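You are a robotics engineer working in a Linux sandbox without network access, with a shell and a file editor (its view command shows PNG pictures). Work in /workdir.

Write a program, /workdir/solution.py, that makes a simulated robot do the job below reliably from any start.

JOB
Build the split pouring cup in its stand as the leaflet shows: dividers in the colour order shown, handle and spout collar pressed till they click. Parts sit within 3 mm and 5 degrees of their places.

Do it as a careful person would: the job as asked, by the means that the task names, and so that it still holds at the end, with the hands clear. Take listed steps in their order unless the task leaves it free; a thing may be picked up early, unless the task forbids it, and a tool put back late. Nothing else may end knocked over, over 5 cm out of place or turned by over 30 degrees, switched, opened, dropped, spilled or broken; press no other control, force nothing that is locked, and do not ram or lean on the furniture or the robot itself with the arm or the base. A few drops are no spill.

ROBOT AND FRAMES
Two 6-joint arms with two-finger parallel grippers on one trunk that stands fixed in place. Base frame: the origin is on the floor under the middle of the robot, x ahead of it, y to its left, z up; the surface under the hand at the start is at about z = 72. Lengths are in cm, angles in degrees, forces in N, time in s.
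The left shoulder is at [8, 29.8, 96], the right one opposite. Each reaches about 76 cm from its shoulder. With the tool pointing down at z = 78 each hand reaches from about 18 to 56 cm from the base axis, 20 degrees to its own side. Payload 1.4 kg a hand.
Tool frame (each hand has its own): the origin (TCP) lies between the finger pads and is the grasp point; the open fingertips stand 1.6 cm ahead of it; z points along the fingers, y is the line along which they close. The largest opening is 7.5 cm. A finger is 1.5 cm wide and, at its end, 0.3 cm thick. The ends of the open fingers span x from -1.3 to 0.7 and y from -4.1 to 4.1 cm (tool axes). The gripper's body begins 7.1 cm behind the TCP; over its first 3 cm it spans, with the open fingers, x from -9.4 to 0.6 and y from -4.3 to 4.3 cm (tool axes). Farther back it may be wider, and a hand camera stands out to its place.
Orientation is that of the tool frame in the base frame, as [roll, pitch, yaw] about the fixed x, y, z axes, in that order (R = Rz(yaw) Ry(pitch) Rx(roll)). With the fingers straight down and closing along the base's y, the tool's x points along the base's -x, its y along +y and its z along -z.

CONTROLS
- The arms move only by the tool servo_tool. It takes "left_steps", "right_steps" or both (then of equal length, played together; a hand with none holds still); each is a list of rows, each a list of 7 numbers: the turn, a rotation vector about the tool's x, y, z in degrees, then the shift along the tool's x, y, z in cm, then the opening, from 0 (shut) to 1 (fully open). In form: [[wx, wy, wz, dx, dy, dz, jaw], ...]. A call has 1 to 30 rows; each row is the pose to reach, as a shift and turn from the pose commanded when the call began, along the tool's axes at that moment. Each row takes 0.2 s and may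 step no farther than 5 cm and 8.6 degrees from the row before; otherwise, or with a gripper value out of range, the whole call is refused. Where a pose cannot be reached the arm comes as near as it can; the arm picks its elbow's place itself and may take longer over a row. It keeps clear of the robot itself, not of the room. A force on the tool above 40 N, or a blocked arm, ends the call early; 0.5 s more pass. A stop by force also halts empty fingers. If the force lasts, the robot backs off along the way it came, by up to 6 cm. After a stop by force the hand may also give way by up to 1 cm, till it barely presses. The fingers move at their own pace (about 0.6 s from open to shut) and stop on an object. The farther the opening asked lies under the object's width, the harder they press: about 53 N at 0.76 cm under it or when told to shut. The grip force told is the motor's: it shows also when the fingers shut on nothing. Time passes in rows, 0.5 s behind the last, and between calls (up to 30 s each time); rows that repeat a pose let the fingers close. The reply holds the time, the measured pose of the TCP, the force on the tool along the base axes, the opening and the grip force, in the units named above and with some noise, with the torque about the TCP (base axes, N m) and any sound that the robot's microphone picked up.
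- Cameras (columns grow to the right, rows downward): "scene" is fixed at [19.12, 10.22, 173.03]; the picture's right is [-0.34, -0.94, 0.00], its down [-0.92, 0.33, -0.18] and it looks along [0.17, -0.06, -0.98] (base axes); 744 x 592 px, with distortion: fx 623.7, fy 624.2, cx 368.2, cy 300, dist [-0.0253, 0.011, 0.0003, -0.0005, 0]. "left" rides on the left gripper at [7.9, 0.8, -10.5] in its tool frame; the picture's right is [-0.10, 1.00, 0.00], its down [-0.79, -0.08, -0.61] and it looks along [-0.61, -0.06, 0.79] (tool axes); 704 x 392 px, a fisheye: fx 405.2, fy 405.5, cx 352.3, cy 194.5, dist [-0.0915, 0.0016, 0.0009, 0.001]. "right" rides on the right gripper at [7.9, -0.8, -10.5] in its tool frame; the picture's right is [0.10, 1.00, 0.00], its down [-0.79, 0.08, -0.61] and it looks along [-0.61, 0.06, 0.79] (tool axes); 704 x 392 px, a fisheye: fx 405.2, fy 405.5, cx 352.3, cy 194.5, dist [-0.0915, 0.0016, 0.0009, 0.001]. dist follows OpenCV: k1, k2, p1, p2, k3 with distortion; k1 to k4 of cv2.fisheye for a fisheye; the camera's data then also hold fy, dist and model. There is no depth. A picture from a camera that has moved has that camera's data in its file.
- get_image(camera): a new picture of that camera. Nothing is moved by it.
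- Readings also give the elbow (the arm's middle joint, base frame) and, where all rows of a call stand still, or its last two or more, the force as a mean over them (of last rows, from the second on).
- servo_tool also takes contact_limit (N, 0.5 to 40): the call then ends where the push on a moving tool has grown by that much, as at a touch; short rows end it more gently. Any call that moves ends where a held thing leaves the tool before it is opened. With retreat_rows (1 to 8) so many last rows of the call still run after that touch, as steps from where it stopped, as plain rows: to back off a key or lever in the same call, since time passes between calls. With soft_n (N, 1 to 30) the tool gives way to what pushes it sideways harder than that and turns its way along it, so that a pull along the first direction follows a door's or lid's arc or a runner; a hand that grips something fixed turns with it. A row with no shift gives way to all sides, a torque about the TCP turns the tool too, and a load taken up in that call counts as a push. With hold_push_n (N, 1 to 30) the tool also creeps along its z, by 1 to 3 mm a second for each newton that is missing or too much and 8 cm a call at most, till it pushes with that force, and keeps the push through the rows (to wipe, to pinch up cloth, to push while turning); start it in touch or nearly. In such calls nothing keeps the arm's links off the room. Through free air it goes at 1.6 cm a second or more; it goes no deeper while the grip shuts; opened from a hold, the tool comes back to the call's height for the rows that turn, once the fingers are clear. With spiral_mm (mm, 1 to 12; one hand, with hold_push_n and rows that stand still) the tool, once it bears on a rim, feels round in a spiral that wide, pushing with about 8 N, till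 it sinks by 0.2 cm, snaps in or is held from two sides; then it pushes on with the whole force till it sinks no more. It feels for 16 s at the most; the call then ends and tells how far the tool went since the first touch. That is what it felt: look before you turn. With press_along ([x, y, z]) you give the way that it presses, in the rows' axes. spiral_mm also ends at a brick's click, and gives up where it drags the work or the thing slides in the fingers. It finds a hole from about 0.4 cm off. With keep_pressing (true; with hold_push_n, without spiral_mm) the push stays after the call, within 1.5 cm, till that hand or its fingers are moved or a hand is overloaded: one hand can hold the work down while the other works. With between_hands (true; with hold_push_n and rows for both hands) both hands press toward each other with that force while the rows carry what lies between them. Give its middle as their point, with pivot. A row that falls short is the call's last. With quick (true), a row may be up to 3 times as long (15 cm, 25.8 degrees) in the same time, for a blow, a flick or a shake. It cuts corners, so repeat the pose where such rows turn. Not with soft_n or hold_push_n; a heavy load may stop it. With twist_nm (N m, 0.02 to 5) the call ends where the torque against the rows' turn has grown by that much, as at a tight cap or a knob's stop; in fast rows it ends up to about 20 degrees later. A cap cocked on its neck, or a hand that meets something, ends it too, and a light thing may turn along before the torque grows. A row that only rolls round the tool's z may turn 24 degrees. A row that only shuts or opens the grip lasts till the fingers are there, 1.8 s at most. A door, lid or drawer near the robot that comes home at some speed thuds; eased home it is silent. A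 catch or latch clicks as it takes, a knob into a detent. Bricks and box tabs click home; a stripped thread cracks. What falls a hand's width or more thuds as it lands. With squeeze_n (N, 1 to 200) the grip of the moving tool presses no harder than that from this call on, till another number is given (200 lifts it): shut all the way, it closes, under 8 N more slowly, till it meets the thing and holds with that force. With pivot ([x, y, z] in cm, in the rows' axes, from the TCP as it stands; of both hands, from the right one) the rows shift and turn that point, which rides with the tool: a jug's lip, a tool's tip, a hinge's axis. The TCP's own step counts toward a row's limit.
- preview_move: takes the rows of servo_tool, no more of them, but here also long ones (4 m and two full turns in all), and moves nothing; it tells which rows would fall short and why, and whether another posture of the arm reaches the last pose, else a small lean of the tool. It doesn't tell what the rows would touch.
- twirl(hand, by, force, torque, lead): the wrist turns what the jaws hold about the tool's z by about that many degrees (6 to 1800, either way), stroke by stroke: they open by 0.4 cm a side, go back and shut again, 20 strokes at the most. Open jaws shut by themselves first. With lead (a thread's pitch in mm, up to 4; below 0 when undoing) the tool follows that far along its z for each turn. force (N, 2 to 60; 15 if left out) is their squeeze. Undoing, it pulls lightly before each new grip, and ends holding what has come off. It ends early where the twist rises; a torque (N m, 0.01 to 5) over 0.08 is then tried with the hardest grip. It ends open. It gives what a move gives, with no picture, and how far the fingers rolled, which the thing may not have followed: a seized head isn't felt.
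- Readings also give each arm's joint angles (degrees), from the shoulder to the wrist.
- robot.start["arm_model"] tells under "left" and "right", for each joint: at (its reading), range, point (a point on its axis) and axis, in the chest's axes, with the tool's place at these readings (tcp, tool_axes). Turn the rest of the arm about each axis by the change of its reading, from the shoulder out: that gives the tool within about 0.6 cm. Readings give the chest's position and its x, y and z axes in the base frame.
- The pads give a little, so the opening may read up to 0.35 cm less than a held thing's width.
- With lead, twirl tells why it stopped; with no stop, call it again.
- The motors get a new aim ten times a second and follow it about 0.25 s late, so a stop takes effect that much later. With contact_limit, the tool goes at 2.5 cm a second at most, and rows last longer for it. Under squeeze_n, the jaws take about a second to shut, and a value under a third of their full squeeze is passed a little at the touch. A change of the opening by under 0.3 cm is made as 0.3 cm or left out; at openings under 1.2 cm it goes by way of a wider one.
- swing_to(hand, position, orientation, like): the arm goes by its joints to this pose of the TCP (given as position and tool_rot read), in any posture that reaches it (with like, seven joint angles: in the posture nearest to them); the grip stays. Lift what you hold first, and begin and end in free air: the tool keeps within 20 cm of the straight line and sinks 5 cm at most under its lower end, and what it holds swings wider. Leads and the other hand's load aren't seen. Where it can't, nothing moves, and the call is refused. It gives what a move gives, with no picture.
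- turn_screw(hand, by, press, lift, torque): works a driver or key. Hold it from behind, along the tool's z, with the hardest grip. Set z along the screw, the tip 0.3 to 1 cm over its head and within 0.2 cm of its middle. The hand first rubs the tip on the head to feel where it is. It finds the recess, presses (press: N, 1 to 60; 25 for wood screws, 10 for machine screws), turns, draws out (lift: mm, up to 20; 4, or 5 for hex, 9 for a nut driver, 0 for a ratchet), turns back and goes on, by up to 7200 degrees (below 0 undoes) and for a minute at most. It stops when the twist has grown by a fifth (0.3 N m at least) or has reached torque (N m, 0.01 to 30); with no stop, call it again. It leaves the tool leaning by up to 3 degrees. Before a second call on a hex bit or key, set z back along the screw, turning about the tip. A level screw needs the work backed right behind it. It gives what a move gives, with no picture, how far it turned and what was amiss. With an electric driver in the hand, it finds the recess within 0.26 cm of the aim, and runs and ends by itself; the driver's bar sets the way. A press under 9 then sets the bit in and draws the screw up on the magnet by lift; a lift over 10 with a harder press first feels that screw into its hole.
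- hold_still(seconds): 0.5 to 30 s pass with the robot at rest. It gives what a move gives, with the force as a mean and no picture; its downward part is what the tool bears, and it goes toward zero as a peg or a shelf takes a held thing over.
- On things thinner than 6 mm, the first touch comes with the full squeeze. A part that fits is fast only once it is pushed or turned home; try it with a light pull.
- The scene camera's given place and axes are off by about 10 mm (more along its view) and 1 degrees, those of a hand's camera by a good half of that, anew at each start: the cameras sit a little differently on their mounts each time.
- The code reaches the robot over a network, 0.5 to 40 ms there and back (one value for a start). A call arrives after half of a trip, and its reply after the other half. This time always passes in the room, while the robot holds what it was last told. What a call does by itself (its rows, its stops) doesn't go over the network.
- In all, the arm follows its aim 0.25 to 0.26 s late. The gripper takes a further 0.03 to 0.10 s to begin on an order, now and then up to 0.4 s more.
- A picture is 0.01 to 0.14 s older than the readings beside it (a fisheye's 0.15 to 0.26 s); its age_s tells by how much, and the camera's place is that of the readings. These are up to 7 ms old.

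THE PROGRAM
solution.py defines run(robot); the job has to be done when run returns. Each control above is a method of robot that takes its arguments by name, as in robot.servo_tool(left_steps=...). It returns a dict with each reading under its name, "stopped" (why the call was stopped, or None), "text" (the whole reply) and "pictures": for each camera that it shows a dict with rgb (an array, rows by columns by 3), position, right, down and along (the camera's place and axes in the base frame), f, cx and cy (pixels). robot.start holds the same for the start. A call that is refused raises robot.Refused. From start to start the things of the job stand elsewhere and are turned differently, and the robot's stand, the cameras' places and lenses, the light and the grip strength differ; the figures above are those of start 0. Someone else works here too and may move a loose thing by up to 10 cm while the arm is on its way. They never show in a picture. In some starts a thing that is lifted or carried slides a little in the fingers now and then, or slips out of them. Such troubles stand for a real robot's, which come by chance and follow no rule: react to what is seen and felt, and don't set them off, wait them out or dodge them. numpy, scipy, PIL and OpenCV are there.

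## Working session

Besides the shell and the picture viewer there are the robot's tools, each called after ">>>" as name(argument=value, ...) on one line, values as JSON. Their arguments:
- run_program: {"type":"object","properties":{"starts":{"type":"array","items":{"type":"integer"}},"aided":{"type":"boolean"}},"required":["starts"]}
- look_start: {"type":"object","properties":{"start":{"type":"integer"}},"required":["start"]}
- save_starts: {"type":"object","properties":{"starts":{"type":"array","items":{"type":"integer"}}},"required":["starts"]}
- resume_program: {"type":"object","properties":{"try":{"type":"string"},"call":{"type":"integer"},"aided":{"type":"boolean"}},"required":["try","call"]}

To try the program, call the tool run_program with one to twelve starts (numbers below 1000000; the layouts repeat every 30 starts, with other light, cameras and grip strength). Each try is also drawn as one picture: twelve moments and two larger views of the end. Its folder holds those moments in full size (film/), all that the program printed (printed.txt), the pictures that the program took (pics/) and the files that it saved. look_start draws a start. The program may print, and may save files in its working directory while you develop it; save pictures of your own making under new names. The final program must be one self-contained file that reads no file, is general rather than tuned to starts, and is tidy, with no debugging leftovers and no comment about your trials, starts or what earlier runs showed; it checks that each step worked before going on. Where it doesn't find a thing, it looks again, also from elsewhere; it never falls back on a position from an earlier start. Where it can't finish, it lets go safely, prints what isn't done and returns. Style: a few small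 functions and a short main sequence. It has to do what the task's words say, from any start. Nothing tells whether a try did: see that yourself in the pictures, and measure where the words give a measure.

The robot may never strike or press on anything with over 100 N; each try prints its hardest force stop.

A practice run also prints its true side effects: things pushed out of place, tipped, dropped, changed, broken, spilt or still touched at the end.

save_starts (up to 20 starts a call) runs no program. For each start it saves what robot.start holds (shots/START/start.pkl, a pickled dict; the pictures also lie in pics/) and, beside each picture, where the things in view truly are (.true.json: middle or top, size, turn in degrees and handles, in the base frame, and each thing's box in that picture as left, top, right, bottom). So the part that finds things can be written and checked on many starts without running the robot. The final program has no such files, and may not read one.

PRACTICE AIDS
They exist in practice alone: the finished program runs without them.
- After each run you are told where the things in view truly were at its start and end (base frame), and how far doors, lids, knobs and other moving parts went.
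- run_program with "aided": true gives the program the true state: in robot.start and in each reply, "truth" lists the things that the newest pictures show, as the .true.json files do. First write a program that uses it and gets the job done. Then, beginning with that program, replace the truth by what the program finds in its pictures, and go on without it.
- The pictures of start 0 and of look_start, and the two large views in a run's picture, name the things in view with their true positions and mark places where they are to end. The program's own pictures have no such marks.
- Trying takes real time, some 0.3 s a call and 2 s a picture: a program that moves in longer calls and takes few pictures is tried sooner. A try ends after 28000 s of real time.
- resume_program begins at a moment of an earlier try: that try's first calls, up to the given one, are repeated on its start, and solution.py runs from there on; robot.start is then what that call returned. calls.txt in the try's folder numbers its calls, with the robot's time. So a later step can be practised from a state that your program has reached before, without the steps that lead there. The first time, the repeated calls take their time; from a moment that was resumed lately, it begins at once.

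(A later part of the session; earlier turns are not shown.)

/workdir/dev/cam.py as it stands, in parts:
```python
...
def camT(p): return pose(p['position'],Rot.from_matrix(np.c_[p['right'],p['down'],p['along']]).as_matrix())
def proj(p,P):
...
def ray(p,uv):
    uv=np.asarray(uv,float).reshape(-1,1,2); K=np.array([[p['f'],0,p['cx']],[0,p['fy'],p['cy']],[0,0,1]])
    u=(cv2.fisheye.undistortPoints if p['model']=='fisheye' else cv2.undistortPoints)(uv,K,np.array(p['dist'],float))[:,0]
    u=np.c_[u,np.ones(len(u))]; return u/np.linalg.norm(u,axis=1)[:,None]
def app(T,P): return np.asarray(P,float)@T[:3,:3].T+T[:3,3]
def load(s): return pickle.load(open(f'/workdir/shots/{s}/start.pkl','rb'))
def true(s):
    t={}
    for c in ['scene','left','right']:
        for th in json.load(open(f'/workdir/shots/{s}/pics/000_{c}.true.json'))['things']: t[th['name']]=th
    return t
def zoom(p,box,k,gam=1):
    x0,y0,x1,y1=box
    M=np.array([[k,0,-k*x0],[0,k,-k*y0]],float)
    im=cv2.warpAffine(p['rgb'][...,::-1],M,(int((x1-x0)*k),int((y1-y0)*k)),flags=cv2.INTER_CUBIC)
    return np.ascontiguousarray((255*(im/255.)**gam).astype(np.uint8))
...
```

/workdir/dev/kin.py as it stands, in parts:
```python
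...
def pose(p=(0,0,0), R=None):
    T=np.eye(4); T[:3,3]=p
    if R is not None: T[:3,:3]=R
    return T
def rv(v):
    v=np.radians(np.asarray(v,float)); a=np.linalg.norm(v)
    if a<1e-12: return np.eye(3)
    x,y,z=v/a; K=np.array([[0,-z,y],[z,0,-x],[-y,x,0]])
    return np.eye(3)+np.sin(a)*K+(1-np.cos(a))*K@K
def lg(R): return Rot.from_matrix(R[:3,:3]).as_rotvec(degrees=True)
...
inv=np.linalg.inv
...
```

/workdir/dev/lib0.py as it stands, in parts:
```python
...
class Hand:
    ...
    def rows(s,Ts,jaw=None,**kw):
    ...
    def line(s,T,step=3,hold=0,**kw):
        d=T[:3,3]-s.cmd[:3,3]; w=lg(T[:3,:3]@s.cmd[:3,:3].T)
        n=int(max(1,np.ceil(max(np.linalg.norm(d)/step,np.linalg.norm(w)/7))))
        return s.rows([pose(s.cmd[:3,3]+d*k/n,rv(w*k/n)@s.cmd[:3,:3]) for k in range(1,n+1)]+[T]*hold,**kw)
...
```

```bash
cd /workdir && python3 - <<'E'
import pickle,numpy as np
np.set_printoptions(precision=2,suppress=True,linewidth=170)
d=pickle.load(open('/workdir/runs/006_start26/fric.pkl','rb'))
q0=d[0][0]
for qq,qm,qr,t,f in d[:46]: print('%.2f'%(qq-q0)[0],qr-q0, qr-qq)
E
```

```text
0.00 [ 0.1 -1.2  1.5 -0.3 -0.5  0.1] [ 0.1 -1.2  1.5 -0.3 -0.5  0.1]
0.15 [ 0.2 -1.   1.4 -0.3 -0.4  0.2] [ 0.05 -1.15  1.25 -0.45 -0.55  0.05]
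0.30 [ 0.2 -0.7  1.2 -0.1 -0.4  0.2] [-0.1 -1.   0.9 -0.4 -0.7 -0.1]
0.45 [ 0.4 -0.4  1.1 -0.1  0.   0.2] [-0.05 -0.85  0.65 -0.55 -0.45 -0.25]
0.60 [ 0.4 -0.3  1.1  0.2  0.   0.5] [-0.2 -0.9  0.5 -0.4 -0.6 -0.1]
0.75 [ 0.5 -0.2  1.1  0.3  0.4  0.4] [-0.25 -0.95  0.35 -0.45 -0.35 -0.35]
0.90 [ 0.6 -0.2  1.3  0.2  0.3  0.4] [-0.3 -1.1  0.4 -0.7 -0.6 -0.5]
1.05 [0.9 0.2 1.4 0.7 0.5 0.5] [-0.15 -0.85  0.35 -0.35 -0.55 -0.55]
1.20 [0.9 0.3 1.4 0.8 0.5 0.8] [-0.3 -0.9  0.2 -0.4 -0.7 -0.4]
1.35 [1.1 0.3 1.6 0.8 0.8 0.8] [-0.25 -1.05  0.25 -0.55 -0.55 -0.55]
1.50 [1.4 0.7 1.5 1.3 1.2 1.3] [-0.1 -0.8  0.  -0.2 -0.3 -0.2]
1.65 [1.4 0.8 2.1 1.1 1.1 1.3] [-0.25 -0.85  0.45 -0.55 -0.55 -0.35]
1.80 [1.6 0.9 2.1 1.4 1.4 1.4] [-0.2 -0.9  0.3 -0.4 -0.4 -0.4]
1.95 [1.7 1.  2.6 1.5 1.7 1.7] [-0.25 -0.95  0.65 -0.45 -0.25 -0.25]
2.10 [1.9 1.1 2.6 1.6 1.7 1.8] [-0.2 -1.   0.5 -0.5 -0.4 -0.3]
1.95 [1.9 1.3 2.4 1.9 1.7 1.8] [-0.05 -0.65  0.45 -0.05 -0.25 -0.15]
1.80 [1.7 1.5 1.7 2.  1.6 1.7] [-0.1 -0.3 -0.1  0.2 -0.2 -0.1]
1.65 [1.7 1.5 1.6 2.  1.7 1.7] [ 0.05 -0.15 -0.05  0.35  0.05  0.05]
1.50 [1.6 1.5 1.7 1.8 1.6 1.7] [0.1 0.  0.2 0.3 0.1 0.2]
1.35 [1.6 1.5 1.6 1.4 1.6 1.7] [0.25 0.15 0.25 0.05 0.25 0.35]
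1.20 [1.5 1.5 1.6 1.1 1.5 1.4] [ 0.3  0.3  0.4 -0.1  0.3  0.2]
1.05 [1.4 1.5 1.6 1.1 1.5 1.4] [0.35 0.45 0.55 0.05 0.45 0.35]
0.90 [1.1 1.5 1.4 0.9 1.2 1.2] [0.2 0.6 0.5 0.  0.3 0.3]
0.75 [1.1 1.5 1.  1.  1.2 1. ] [0.35 0.75 0.25 0.25 0.45 0.25]
0.60 [0.8 1.4 1.1 0.7 0.9 1. ] [0.2 0.8 0.5 0.1 0.3 0.4]
0.45 [0.6 1.3 1.  0.5 0.6 0.7] [0.15 0.85 0.55 0.05 0.15 0.25]
0.30 [ 0.5  0.7  0.9 -0.2  0.6  0.6] [ 0.2  0.4  0.6 -0.5  0.3  0.3]
0.15 [ 0.4  0.7  0.9 -0.1  0.6  0.3] [ 0.25  0.55  0.75 -0.25  0.45  0.15]
0.00 [ 0.3  0.5  0.7 -0.5  0.4  0.2] [ 0.3  0.5  0.7 -0.5  0.4  0.2]
-0.15 [ 0.1  0.6  0.1 -0.1  0.4  0.2] [0.25 0.75 0.25 0.05 0.55 0.35]
-0.30 [-0.2  0.6  0.  -0.2 -0.1 -0.2] [0.1 0.9 0.3 0.1 0.2 0.1]
-0.45 [-0.2  0.6 -0.3 -0.2 -0.1 -0.2] [0.25 1.05 0.15 0.25 0.35 0.25]
-0.60 [-0.5  0.5 -0.3 -0.3 -0.4 -0.2] [0.1 1.1 0.3 0.3 0.2 0.4]
-0.75 [-0.5  0.4 -0.6 -0.4 -0.4 -0.5] [0.25 1.15 0.15 0.35 0.35 0.25]
-0.90 [-0.7  0.2 -0.5 -0.8 -0.6 -0.5] [0.2 1.1 0.4 0.1 0.3 0.4]
-1.05 [-0.9 -0.1 -0.9 -1.1 -0.9 -0.8] [ 0.15  0.95  0.15 -0.05  0.15  0.25]
-1.20 [-1.1  0.  -1.  -1.  -1.  -1. ] [0.1 1.2 0.2 0.2 0.2 0.2]
-1.35 [-1.2 -0.2 -1.7 -1.4 -1.2 -1.3] [ 0.15  1.15 -0.35 -0.05  0.15  0.05]
-1.50 [-1.2 -0.3 -1.8 -1.4 -1.2 -1.3] [ 0.3  1.2 -0.3  0.1  0.3  0.2]
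-1.65 [-1.2 -0.5 -1.8 -1.5 -1.1 -1.3] [ 0.45  1.15 -0.15  0.15  0.55  0.35]
-1.80 [-1.5 -0.9 -1.7 -1.8 -1.5 -1.3] [0.3 0.9 0.1 0.  0.3 0.5]
-1.95 [-1.6 -0.9 -1.9 -1.7 -1.6 -1.7] [0.35 1.05 0.05 0.25 0.35 0.25]
-2.10 [-1.6 -1.  -2.  -1.9 -1.5 -1.6] [0.5 1.1 0.1 0.2 0.6 0.5]
-1.95 [-1.6 -1.2 -1.9 -2.2 -1.5 -1.6] [ 0.35  0.75  0.05 -0.25  0.45  0.35]
-1.80 [-1.7 -1.1 -2.  -1.9 -1.7 -1.6] [ 0.1  0.7 -0.2 -0.1  0.1  0.2]
-1.65 [-1.6 -1.1 -2.  -1.7 -1.6 -1.6] [ 0.05  0.55 -0.35 -0.05  0.05  0.05]
```

```bash
cd /workdir && cat > dev/t4.py <<'E'
import sys; sys.path.insert(0,'dev')
from lib0 import *
L=pickle.load(open('runs/006_start26/log_left.pkl','rb'))
a=zoom(L[4]['p'],[200,0,510,215],4.2,1.3); b=zoom(L[6]['p'],[220,0,530,215],4.2,1.3)
cv2.imwrite('v/a.png',np.vstack([a,b]))
a=zoom(L[5]['p'],[255,0,445,260],4.2,1.3); b=zoom(L[8]['p'],[220,0,450,260],4.2,1.3)
cv2.imwrite('v/b.png',np.hstack([a,b]))
E
python3 dev/t4.py
```

```text
(no output)
```

View /workdir/v/a.png

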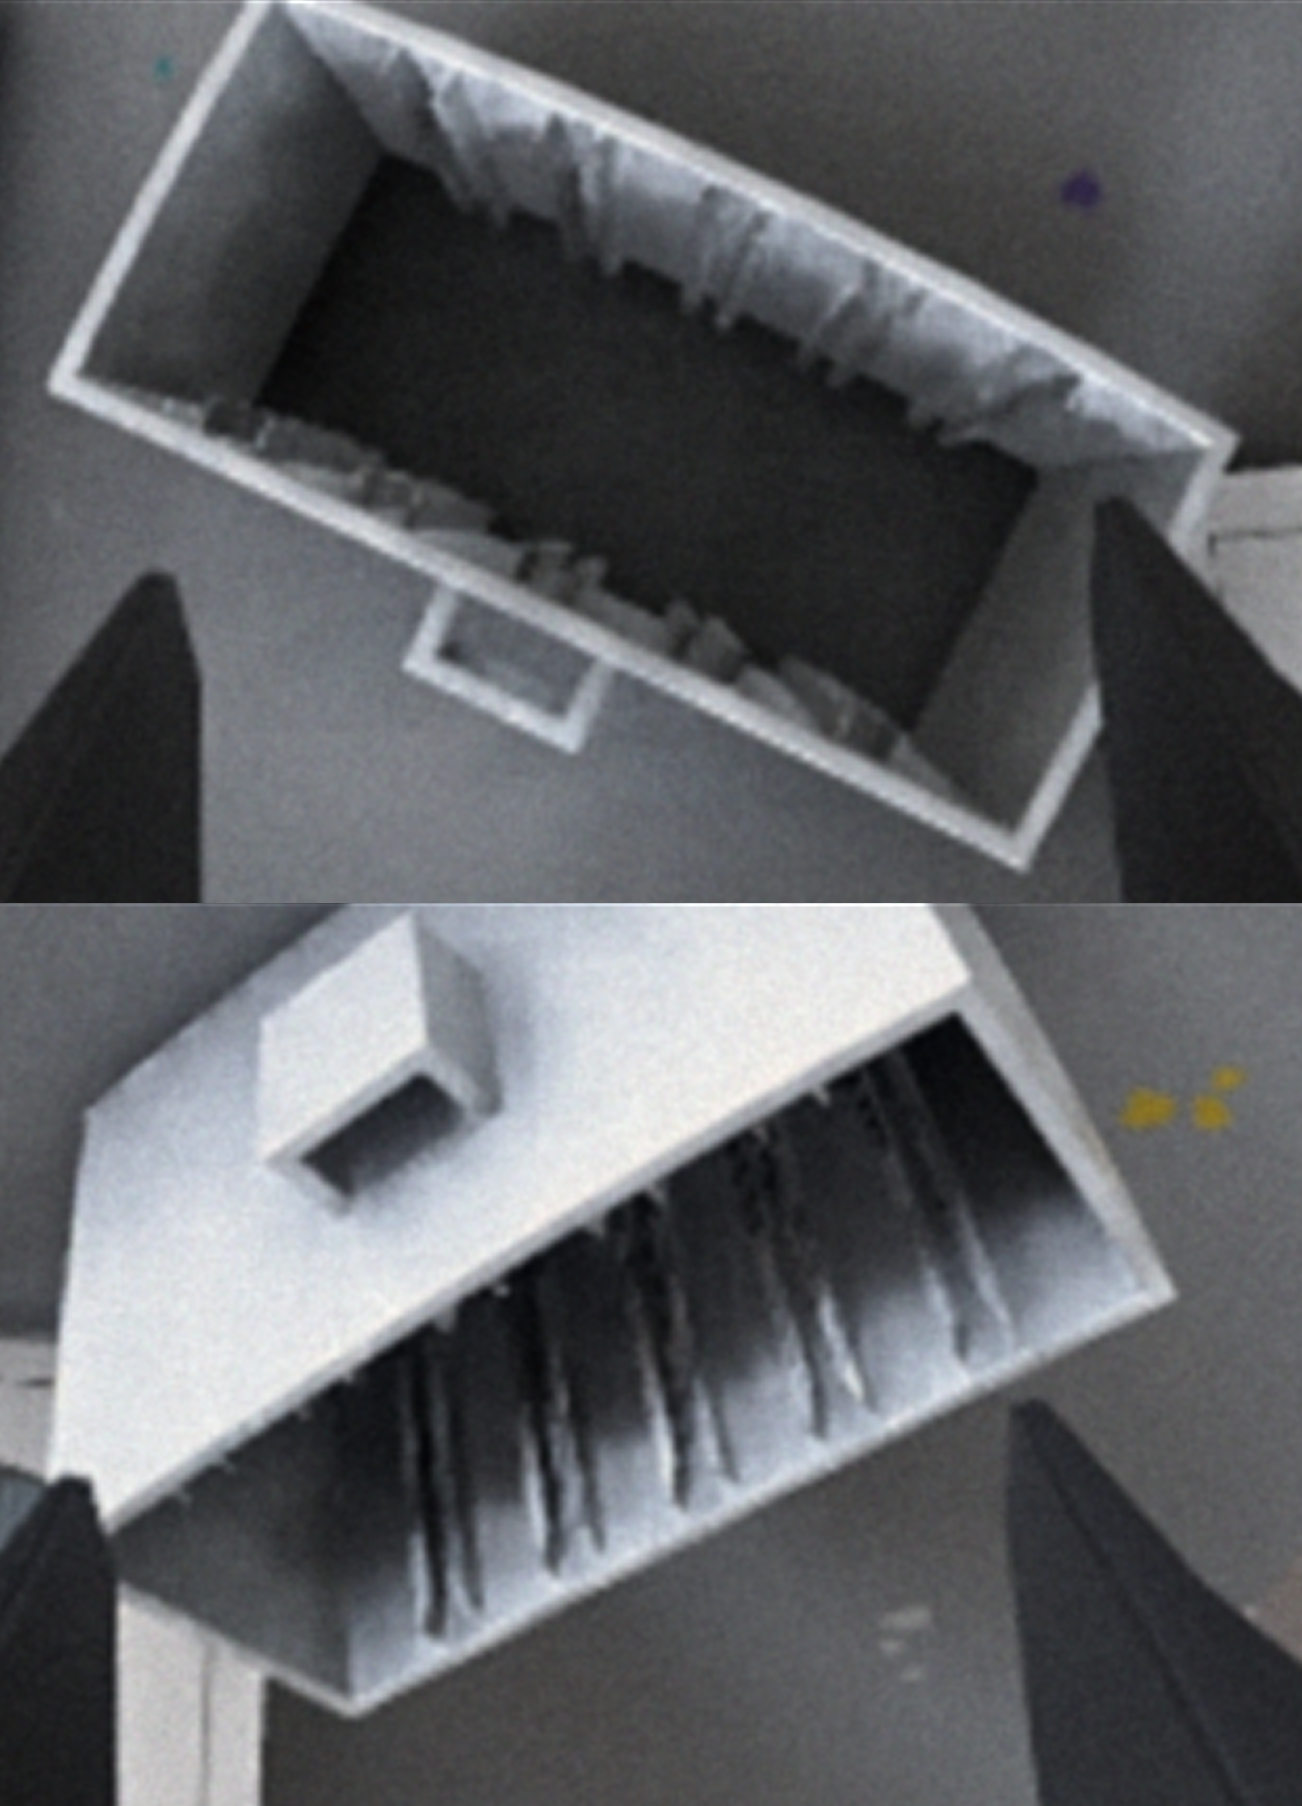

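View /workdir/v/b.png

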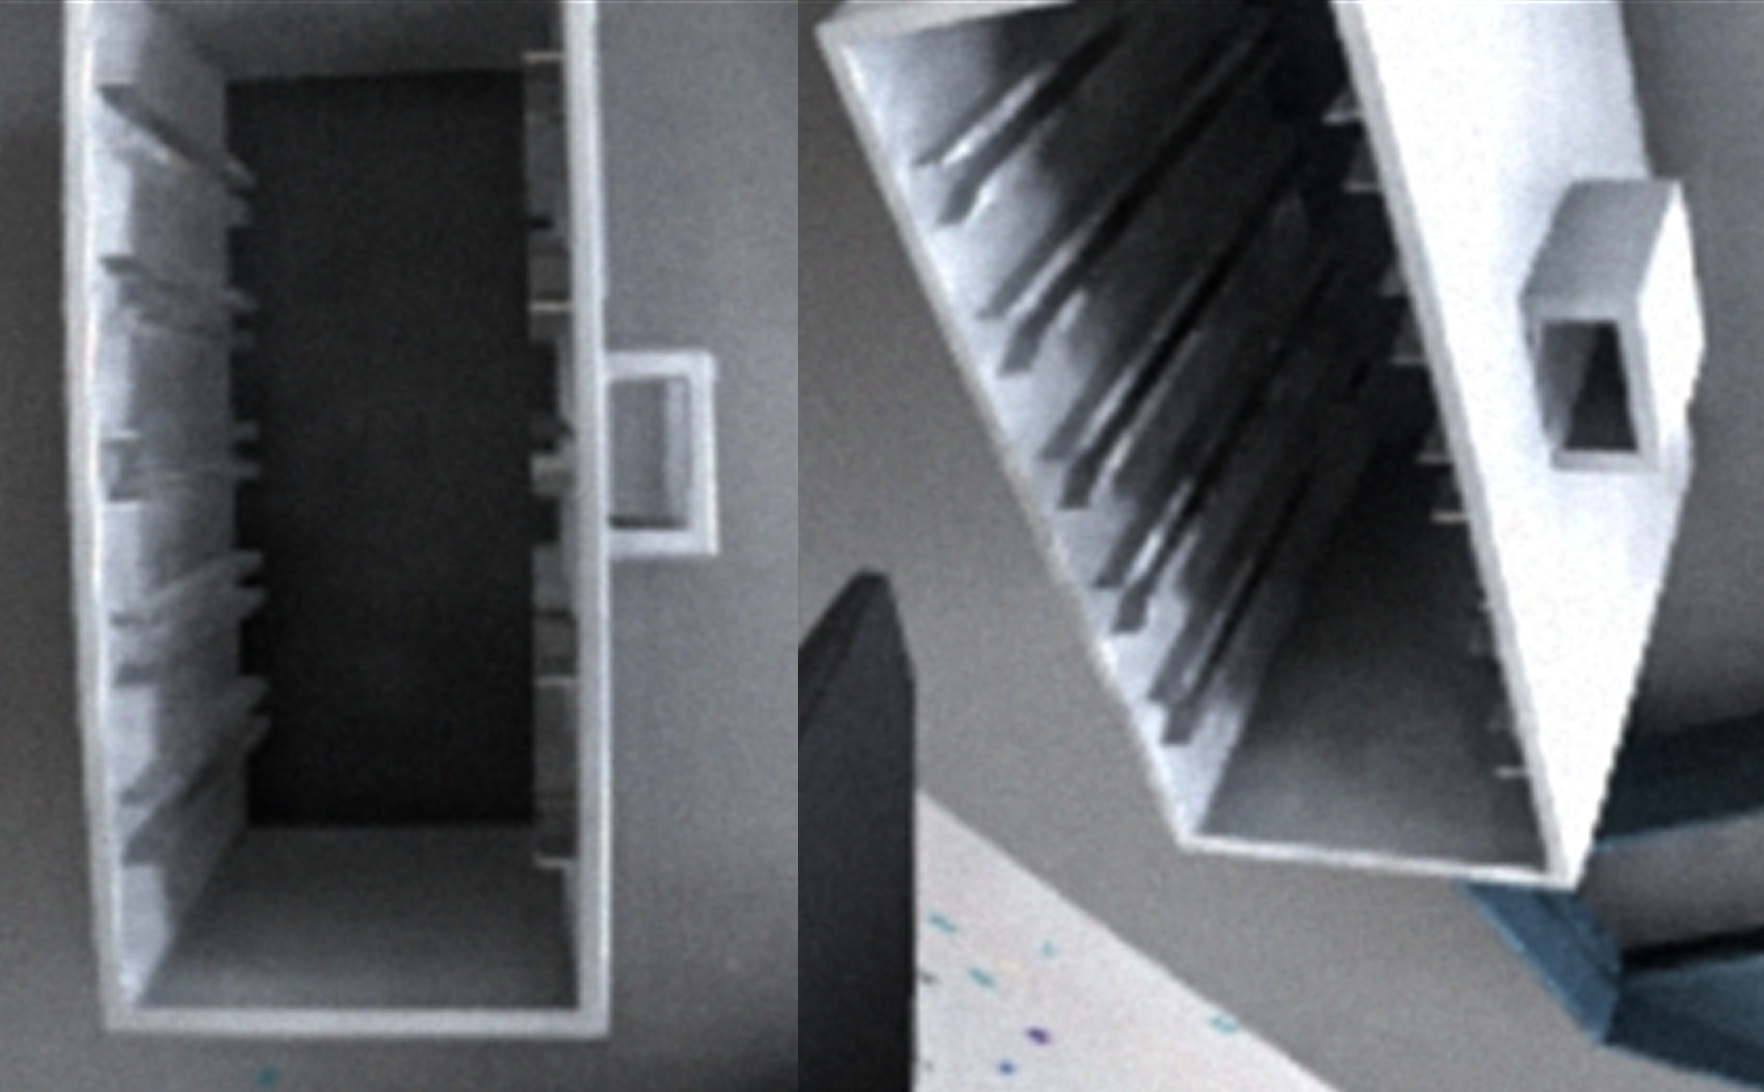

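```bash
cd /workdir && cat > dev/fit.py <<'E'
import sys; sys.path.insert(0,'/workdir/dev')
from cam import *
from scipy.spatial import ConvexHull
from scipy.optimize import least_squares
np.set_printoptions(precision=2,suppress=True,linewidth=170)
def box(x0,x1,y0,y1,z0,z1): return np.array([[x,y,z] for x in (x0,x1) for y in (y0,y1) for z in (z0,z1)],float)
def mirx(*S): return [s*[k,1,1] for s in S for k in (1,-1)]
def miry(*S): return [s*[1,k,1] for s in S for k in (1,-1)]
class Shape:
    def __init__(s,solids,step=.4):
        s.solids=[np.array(v,float) for v in solids]; planes=[]; s.ref=[]
        for k,v in enumerate(s.solids):
            h=ConvexHull(v); eq=h.equations
            planes.append(eq[np.unique(eq.round(4)+0,axis=0,return_index=True)[1]])
            for i,nb in enumerate(h.neighbors):
                for c,j in enumerate(nb):
                    if j>i and eq[i,:3]@eq[j,:3]<.985:
                        a,b=np.delete(h.simplices[i],c); n=int(round(np.linalg.norm(v[a]-v[b])/step)) or 1
                        s.ref+=[(k,a,b,(t+.5)/n) for t in range(n)]
        m=max(map(len,planes)); s.planes=np.array([np.vstack([p]+[p[:1]]*(m-len(p))) for p in planes])
        s.update(s.solids)
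        u=np.cross(s.D,[.31,.57,.76]); u/=np.linalg.norm(u,axis=1)[:,None]; v=np.cross(s.D,u)
        ins=sum(s.dist(s.P+.03*(np.cos(a)*u+np.sin(a)*v))<1e-6 for a in np.arange(24)*np.pi/12)
        keep=(abs(ins-12)>0)&(ins<22); 
        s.concave=(ins>12)[keep]
        s.ref=[r for r,k in zip(s.ref,keep) if k]; s.update(s.solids)
    def update(s,solids):
        A=np.array([solids[k][a] for k,a,b,t in s.ref],float);B=np.array([solids[k][b] for k,a,b,t in s.ref],float);t=np.array([r[3] for r in s.ref])[:,None]
        s.P=A+(B-A)*t; s.D=(B-A)/np.linalg.norm(B-A,axis=1)[:,None]
    def dist(s,P): return (np.einsum('nk,spk->nsp',P,s.planes[...,:3])+s.planes[...,3]).max(2).min(1)
    def hides(s,P,eye,grow=-.01):
        a=np.einsum('nk,spk->nsp',P,s.planes[...,:3])+s.planes[...,3]-grow; b=s.planes[...,:3]@eye+s.planes[...,3]-grow
        t=a/np.where(abs(a-b)<1e-9,1e-9,a-b)
        t0=np.where(a>b,t,0).max(2); t1=np.where(a<=b,t,1).min(2)
        return (np.maximum(t0,0)<np.minimum(t1,1)).any(1)
def visible(p,sh,T,occ=()):
    Pc=app(T,sh.P); uv=proj(p,Pc); h,w=p['rgb'].shape[:2]
    ok=(Pc[:,2]>1)&(uv[:,0]>3)&(uv[:,0]<w-4)&(uv[:,1]>3)&(uv[:,1]<h-4)&~sh.hides(sh.P,inv(T)[:3,3])
    for o,To in occ: ok&=~o.hides(app(inv(To),Pc),inv(To)[:3,3],.15)
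    if 'mask' in p:
        i=np.clip(uv.round().astype(int),0,[w-1,h-1]); ok&=~p['mask'][i[:,1],i[:,0]]
    return np.flatnonzero(ok)
def normals(p,sh,T,i):
    uv=proj(p,app(T,sh.P[i])); t=proj(p,app(T,sh.P[i]+.01*sh.D[i]))-uv; l=np.linalg.norm(t,axis=1)[:,None]+1e-9; t/=l
    return uv,t,np.c_[-t[:,1],t[:,0]]
def smooth(p):
    if 'sm' not in p: p['sm']=cv2.GaussianBlur(np.sqrt(p['rgb'].astype(np.float32)+8)*16,(0,0),.7)
    return p['sm']
def measure(p,uv,t,n,R):
    s=np.arange(-R-1,R+1.01,.5); g=uv[:,None,None]+s[None,:,None,None]*n[:,None,None]+np.arange(-3,4,1.5)[None,None,:,None]*t[:,None,None]
    g=g.astype(np.float32).reshape(len(uv),-1,2)
    pr=cv2.remap(smooth(p),g[...,0],g[...,1],cv2.INTER_CUBIC,borderMode=cv2.BORDER_REPLICATE).reshape(len(uv),len(s),-1,3).mean(2)
    d=np.linalg.norm(pr[:,2:]-pr[:,:-2],axis=2)/1.732; s=s[1:-1]
    pk=(d[:,1:-1]>=d[:,:-2])&(d[:,1:-1]>d[:,2:]); sc=np.where(pk,np.minimum(d[:,1:-1],8)*np.exp(-.5*(s[1:-1]/(.6*R))**2),0)
    j=sc.argmax(1)+1; r=np.arange(len(uv)); a,b,c=d[r,j-1],d[r,j],d[r,j+1]
    off=s[j]+.25*(a-c)/np.minimum(a-2*b+c,-1e-6)
    w=np.clip((b-1)/3,0,1)*(sc.max(1)>0)
    return np.where(w>0,off,0),w
def nudge(T,x,c): return pose(c+x[:3],rv(x[3:]))@pose(-c)@T
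def refine(p,sh,T,radii=(10,7,5,3,3,2,2),occ=()):
    for R in radii:
        i=visible(p,sh,T,occ); uv,t,n=normals(p,sh,T,i); off,w=measure(p,uv,t,n,R); c=app(T,sh.P[i]).mean(0)
        Jm=np.stack([((proj(p,app(nudge(T,e*.01,c),sh.P[i]))-uv)*n).sum(1)/.01 for e in np.eye(6)],1); x=np.zeros(6)
        for _ in range(6):
            r=off-Jm@x; W=w/(1+(r/(.2*R))**2)
            x=np.linalg.solve(Jm.T@(Jm*W[:,None])+np.diag([3,3,3,1,1,1.]),Jm.T@(W*off))
        T=nudge(T,x,c)
    return T,float((w*np.exp(-.5*(r/.7)**2)).mean())
def omaps(p,blur):
    k=('om',blur)
    if k not in p:
        sm=cv2.GaussianBlur(smooth(p),(0,0),.8); gx=cv2.Sobel(sm,-1,1,0)/8; gy=cv2.Sobel(sm,-1,0,1)/8
        a,b,c=(gx*gx).mean(2),(gx*gy).mean(2),(gy*gy).mean(2); m=np.sqrt(a+c); ang=.5*np.arctan2(2*b,a-c)
        out=[]
        for j in range(12):
            r=(np.clip((m-.8)/3,0,1)*np.cos(ang-j*np.pi/12)**16).astype(np.float32)
            r=cv2.GaussianBlur(cv2.dilate(r,cv2.getStructuringElement(2,(2*blur+1,)*2)),(0,0),blur/2+.5); out.append(r)
        out=np.array(out); p[k]=out-out.mean(0)
    return p[k]
def coarse(p,sh,T,span=60,occ=(),top=4):
    om=omaps(p,3); h,w=om.shape[1:]; pad=span+2; om=np.pad(om,((0,0),(pad,pad),(pad,pad))); i=visible(p,sh,T,occ); i=i[::max(1,len(i)//150)]
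    c=app(T,sh.P).mean(0); u=c/np.linalg.norm(c); res=[]
    for ds in (-.08,-.04,0,.04,.08):
        for ro in (-6,-3,0,3,6):
            T1=nudge(T,np.r_[c*ds,u*ro],c); uv,t,n=normals(p,sh,T1,i); b=np.round(np.arctan2(n[:,1],n[:,0])/np.pi*12).astype(int)%12
            S=0
            for (x,y),k in zip(np.clip(uv.round().astype(int),0,[w-1,h-1])+pad,b): S=S+om[k,y-span:y+span+1:2,x-span:x+span+1:2]
            y,x=np.unravel_index(S.argmax(),S.shape); c0=proj(p,c); a,b=ray(p,[c0,c0+[2*x-span,2*y-span]])
            res.append((S.max()/len(i),pose(R=rv(np.degrees(np.cross(a,b))))@T1))
    res.sort(key=lambda r:-r[0])
    return max((refine(p,sh,T1,occ=occ) for _,T1 in res[:top]),key=lambda r:r[1])
def overlay(p,items,k=3,bx=None,gam=.8,occ=(),size=None,dots=True):
    if bx is None:
        uv=np.vstack([proj(p,app(T,sh.P)) for sh,T in items]); h,w=p['rgb'].shape[:2]
        bx=np.r_[np.maximum(uv.min(0)-12,0),np.minimum(uv.max(0)+12,[w,h])]
    bx=np.array(bx,float)
    if size: k=min(size[0]/(bx[2]-bx[0]),size[1]/(bx[3]-bx[1]))
    im=zoom(p,bx,k,gam)
    for sh,T in items:
        i=visible(p,sh,T,occ)
        if not len(i) or not dots: continue
        uv,t,n=normals(p,sh,T,i); off,w=measure(p,uv,t,n,2)
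        for a,tt,ww,o in zip(uv,t,w,off):
            a=(a-bx[:2])*k; col=(0,255,0) if ww>.3 and abs(o)<.8 else (0,0,255)
            cv2.line(im,tuple(np.round((a-tt*2)*16).astype(int)),tuple(np.round((a+tt*2)*16).astype(int)),col,1,cv2.LINE_AA,4)
    return im
def tile(ims,out,cols=2):
    h=max(i.shape[0] for i in ims);w=max(i.shape[1] for i in ims)
    ims=[cv2.copyMakeBorder(i,0,h-i.shape[0]+2,0,w-i.shape[1]+2,0) for i in ims]
    while len(ims)%cols: ims.append(ims[0]*0)
    cv2.imwrite(out,np.vstack([np.hstack(ims[i:i+cols]) for i in range(0,len(ims),cols)]))
def finger_mask(ps):
    a=np.array([cv2.GaussianBlur(p['rgb'].astype(np.float32),(0,0),1).max(2) for p in ps]); m=(np.percentile(a,60,axis=0)<92).astype(np.uint8)
    m[:110]=0; m=cv2.morphologyEx(m,cv2.MORPH_OPEN,np.ones((5,5),np.uint8)); m=cv2.morphologyEx(m,cv2.MORPH_CLOSE,np.ones((15,15),np.uint8))
    return cv2.dilate(m,np.ones((9,9),np.uint8))>0
def bundle(make,par,free,views,radii=(4,3,3,2,2),verbose=True):
    """views: list of [p,T]; fits the free dimensions and every pose"""
    par=dict(par)
    for R in radii:
        sh=Shape(make(**par)); obs=[]
        for p,T in views:
            i=visible(p,sh,T); uv,t,n=normals(p,sh,T,i); off,w=measure(p,uv,t,n,R); obs.append((i,uv,n,off,w,app(T,sh.P[i]).mean(0)))
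        P0=sh.P.copy(); dP=[]
        for f in free:
            sh.update(make(**{**par,f:par[f]+.01})); dP.append(sh.P-P0)
        nv=len(views); rows=[]
        for k,((p,T),(i,uv,n,off,w,c)) in enumerate(zip(views,obs)):
            Jm=np.zeros((len(i),len(free)+6*nv))
            for j,d in enumerate(dP): Jm[:,j]=((proj(p,app(T,P0[i]+d[i]))-uv)*n).sum(1)/.01
            for j,e in enumerate(np.eye(6)): Jm[:,len(free)+6*k+j]=((proj(p,app(nudge(T,e*.01,c),P0[i]))-uv)*n).sum(1)/.01
            rows.append(Jm)
        Jm=np.vstack(rows); off=np.concatenate([o[3] for o in obs]); w=np.concatenate([o[4] for o in obs]); x=np.zeros(Jm.shape[1])
        for _ in range(8):
            r=off-Jm@x; W=w/(1+(r/(.2*R))**2); H=Jm.T@(Jm*W[:,None])+np.diag([20]*len(free)+[3,3,3,1,1,1.]*nv); x=np.linalg.solve(H,Jm.T@(W*off))
        for j,f in enumerate(free): par[f]+=x[j]
        for k,v in enumerate(views): v[1]=nudge(v[1],x[len(free)+6*k:][:6],obs[k][5])
    sd=np.sqrt(np.diag(inv(H)))*.5
    if verbose: print(' '.join('%s=%.3f(%.3f)'%(f,par[f],sd[j]) for j,f in enumerate(free)),'inl',(w*np.exp(-.5*(r/.7)**2)).mean().round(2))
    return par
E
cat > dev/m_body.py <<'E'
import sys; sys.path.insert(0,'dev')
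from fit import *
L=pickle.load(open('runs/006_start26/log_left.pkl','rb')); M=finger_mask([l['p'] for l in L]); t=true(26)
for l in L: l['p']['mask']=M
def make(a=6,b=2.65,h=8.5,w=.25,sa=1.05,sb=4.05,s0=4.2,s1=6.6,sw=.25):
    return mirx(box(a-w,a,-b,b,0,h))+miry(box(-a+w,a-w,b-w,b,0,h))+[box(-a+w,a-w,-b+w,b-w,0,.3)]+mirx(box(sa-sw,sa,-sb,-b,s0,s1))+[box(-sa+sw,sa-sw,-sb,-sb+sw,s0,s1)]
par=dict(a=6,b=2.65,h=8.5,w=.25,sa=1.05,sb=4.05,s0=4.2,s1=6.6,sw=.25)
sh=Shape(make(**par)); th=t['split cup body']; W=pose([*th['centre'][:2],72],rv([0,0,th['yaw']]))@pose([0,.7,0]); V=[]
for k in (4,5,6,7,8,9):
    p=L[k]['p']; T0=inv(camT(p))@W; T,s=coarse(p,sh,T0); V.append([p,T]); E=W@inv(T)@inv(camT(p)); print(k,s,lg(E),(W@inv(T))[:3,3]-p['position'])
par=bundle(make,par,['b','h','w','sa','sb','s0','s1','sw'],V,radii=(8,6,4,3,3,2,2)); sh=Shape(make(**par))
tile([overlay(p,[(sh,T)],size=(640,520),gam=1.1) for p,T in V],'v/a.png',3)
pickle.dump(V,open('v/body_views.pkl','wb'))
E
python3 dev/m_body.py
```

```text
4 0.6028122209083634 [ 0.94 -0.95  1.36] [-1.15 -0.93 -0.17]
5 0.5867090589681151 [ 1.64 -0.57  0.89] [-0.43  0.7  -0.93]
6 0.64869490260714 [ 0.67 -1.06  1.43] [ 0.8  -0.86  0.37]
7 0.5574832115680807 [-1.45  0.27  0.45] [-0.46 -1.01 -0.08]
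8 0.5653592934102798 [ 1.84 -1.37  1.45] [ 0.1   1.   -0.12]
9 0.5983660383133509 [ 0.8  -2.03  0.91] [ 0.42 -1.19 -0.16]
b=2.704(0.002) h=8.344(0.012) w=0.309(0.002) sa=1.131(0.004) sb=3.975(0.006) s0=3.862(0.017) s1=6.445(0.015) sw=0.293(0.006) inl 0.7
```

View /workdir/v/a.png

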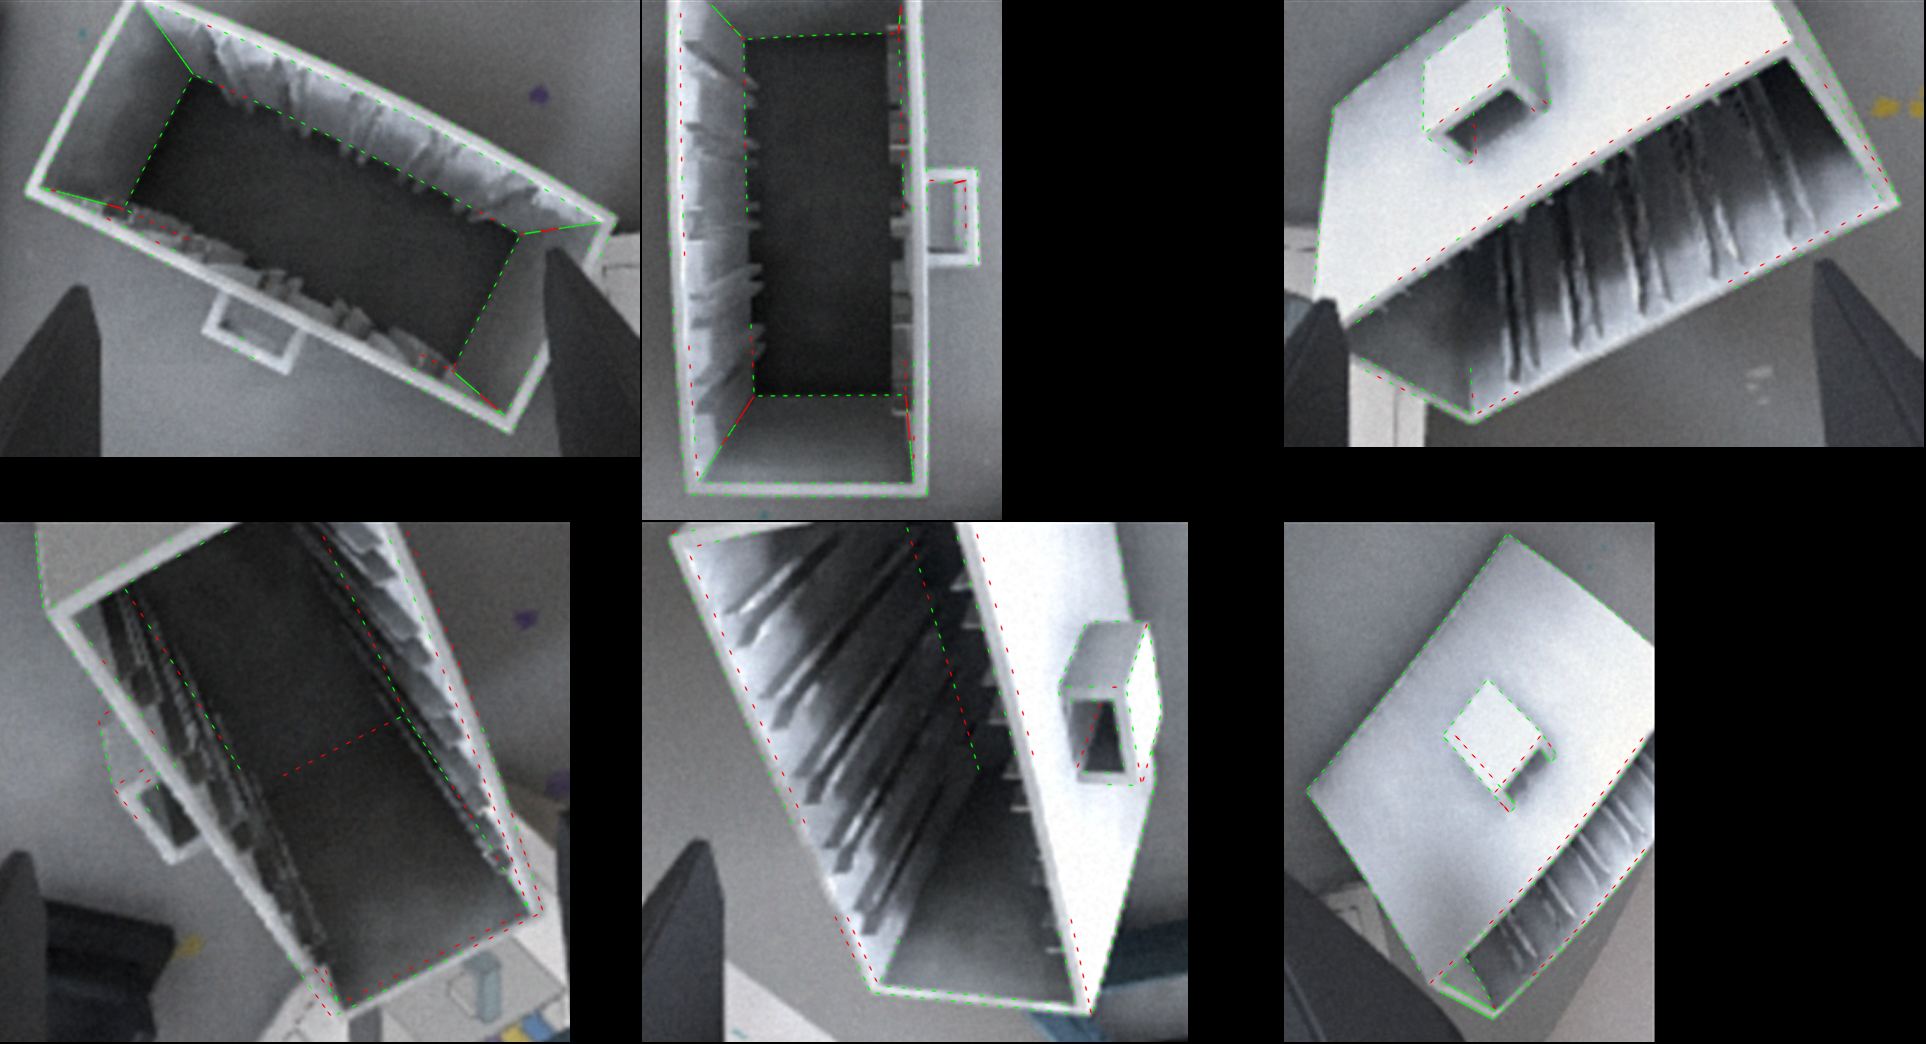

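```bash
cd /workdir && cat > dev/t5.py <<'E'
import sys; sys.path.insert(0,'dev')
from fit import *
V=pickle.load(open('v/body_views.pkl','rb')); ims=[]
for k,cs in ((2,[(6,2.7),(-6,2.7),(6,-2.7),(-6,-2.7)]),(4,[(-6,2.7),(-6,-2.7),(6,2.7)]),(0,[(6,2.7),(-6,-2.7)]),(1,[(-6,2.7),(-6,-2.7)]),(3,[(6,2.7)])):
    p,T=V[k]
    for x,y in cs:
        c=proj(p,app(T,[x*.95,y*.95,8.2])); ims.append(zoom(p,np.r_[c-22,c+22],9,1.5))
tile(ims,'v/a.png',4)
E
python3 dev/t5.py
```

```text
(no output)
```

View /workdir/v/a.png

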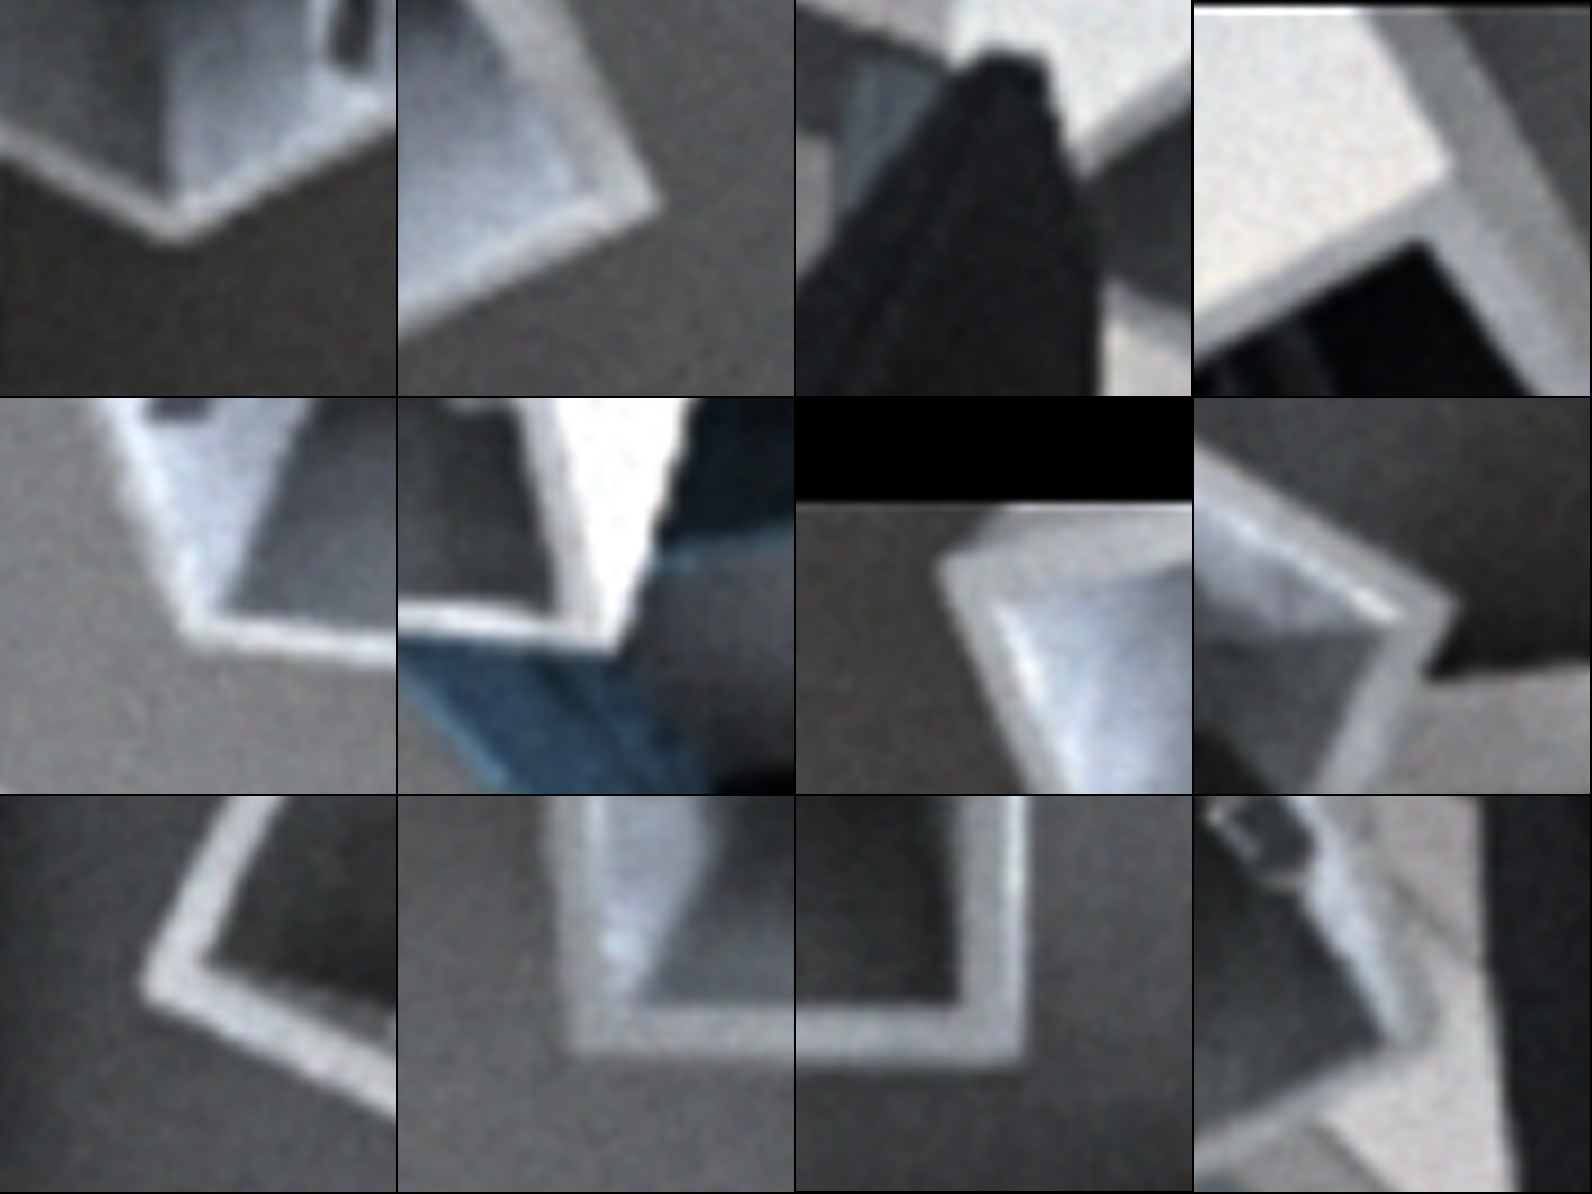

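```bash
cd /workdir && python3 - <<'E'
s=open('dev/fit.py').read()
s=s.replace("cv2.GaussianBlur(np.sqrt(p['rgb'].astype(np.float32)+8)*16,(0,0),.7)","cv2.GaussianBlur((p['rgb'].astype(np.float32)/128)**GAM[0]*128/GAM[0],(0,0),.5)")
s=s.replace("def smooth(p):","GAM=[1.0]\ndef smooth(p):")
s=s.replace("np.minimum(d[:,1:-1],8)*np.exp","np.sqrt(d[:,1:-1])*np.exp")
open('dev/fit.py','w').write(s)
s=open('dev/m_body.py').read()
s=s.replace("L=pickle","GAM[0]=float(sys.argv[1]); L=pickle",1)
s=s.replace("box(-a+w,a-w,-b+w,b-w,0,.3)","box(-a+w,a-w,-b+w,b-w,0,fl)").replace("sw=.25):","sw=.25,fl=.3):")
s=s.replace("par=dict(a=6,b=2.65,h=8.5,w=.25,sa=1.05,sb=4.05,s0=4.2,s1=6.6,sw=.25)","par=dict(a=6,b=2.7,h=8.5,w=.25,sa=1.1,sb=4.0,s0=3.9,s1=6.5,sw=.25,fl=.3)").replace("'sw'],V,radii=(8,6,4,3,3,2,2)","'sw','fl'],V,radii=(4,3,3,2,2)").replace("coarse(p,sh,T0)","coarse(p,sh,T0,top=10)")
open('dev/m_body.py','w').write(s)
E
for g in 2.2 1.5 1.0; do python3 dev/m_body.py $g; done
```

```text
4 0.747254481356094 [ 0.84 -1.06  1.27] [-1.2  -0.89 -0.16]
5 0.6533847896525729 [ 1.6  -0.25  0.91] [-0.28  0.71 -0.92]
6 0.6777364269971461 [ 0.69 -0.99  1.52] [ 0.73 -0.87  0.44]
7 0.5562108716979721 [0.43 1.85 1.31] [-0.21 -1.37  0.38]
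8 0.7116146106175646 [ 1.18 -1.49  1.14] [-0.07  1.03  0.18]
9 0.7152162375442599 [ 0.91 -1.74  1.06] [ 0.41 -1.29 -0.02]
b=2.693(0.002) h=8.338(0.013) w=0.264(0.002) sa=1.132(0.004) sb=3.971(0.006) s0=3.849(0.017) s1=6.427(0.016) sw=0.263(0.006) fl=0.231(0.027) inl 0.72
4 0.7340076919233174 [ 0.86 -1.12  1.26] [-1.22 -0.9  -0.17]
5 0.6694223485211089 [ 2.02 -1.96  1.17] [-0.81  0.55 -0.95]
6 0.6836557835478063 [ 0.72 -1.34  1.44] [ 0.67 -0.86  0.37]
7 0.5781747890465677 [0.43 1.56 1.17] [-0.26 -1.35  0.39]
8 0.7169505301579229 [ 1.23 -1.56  1.14] [-0.09  1.02  0.15]
9 0.6953391858724333 [ 0.92 -1.82  1.08] [ 0.41 -1.3  -0.07]
b=2.697(0.002) h=8.335(0.013) w=0.282(0.002) sa=1.130(0.004) sb=3.949(0.006) s0=3.826(0.017) s1=6.415(0.016) sw=0.265(0.006) fl=0.242(0.025) inl 0.73
4 0.7006302155029428 [ 0.87 -1.26  1.2 ] [-1.28 -0.9  -0.17]
5 0.6882875651333464 [ 2.12 -1.96  1.16] [-0.82  0.5  -0.93]
6 0.6760522097513852 [ 0.71 -1.53  1.41] [ 0.63 -0.86  0.32]
7 0.5464070577558894 [-3.6   0.63  0.18] [-0.37 -0.38 -0.03]
8 0.7196373559120546 [ 1.26 -1.61  1.14] [-0.09  1.02  0.13]
9 0.6809187881019401 [ 0.93 -1.89  1.1 ] [ 0.41 -1.31 -0.11]
b=2.702(0.002) h=8.331(0.013) w=0.292(0.002) sa=1.131(0.004) sb=3.947(0.006) s0=3.817(0.017) s1=6.405(0.016) sw=0.273(0.006) fl=0.253(0.023) inl 0.72
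```

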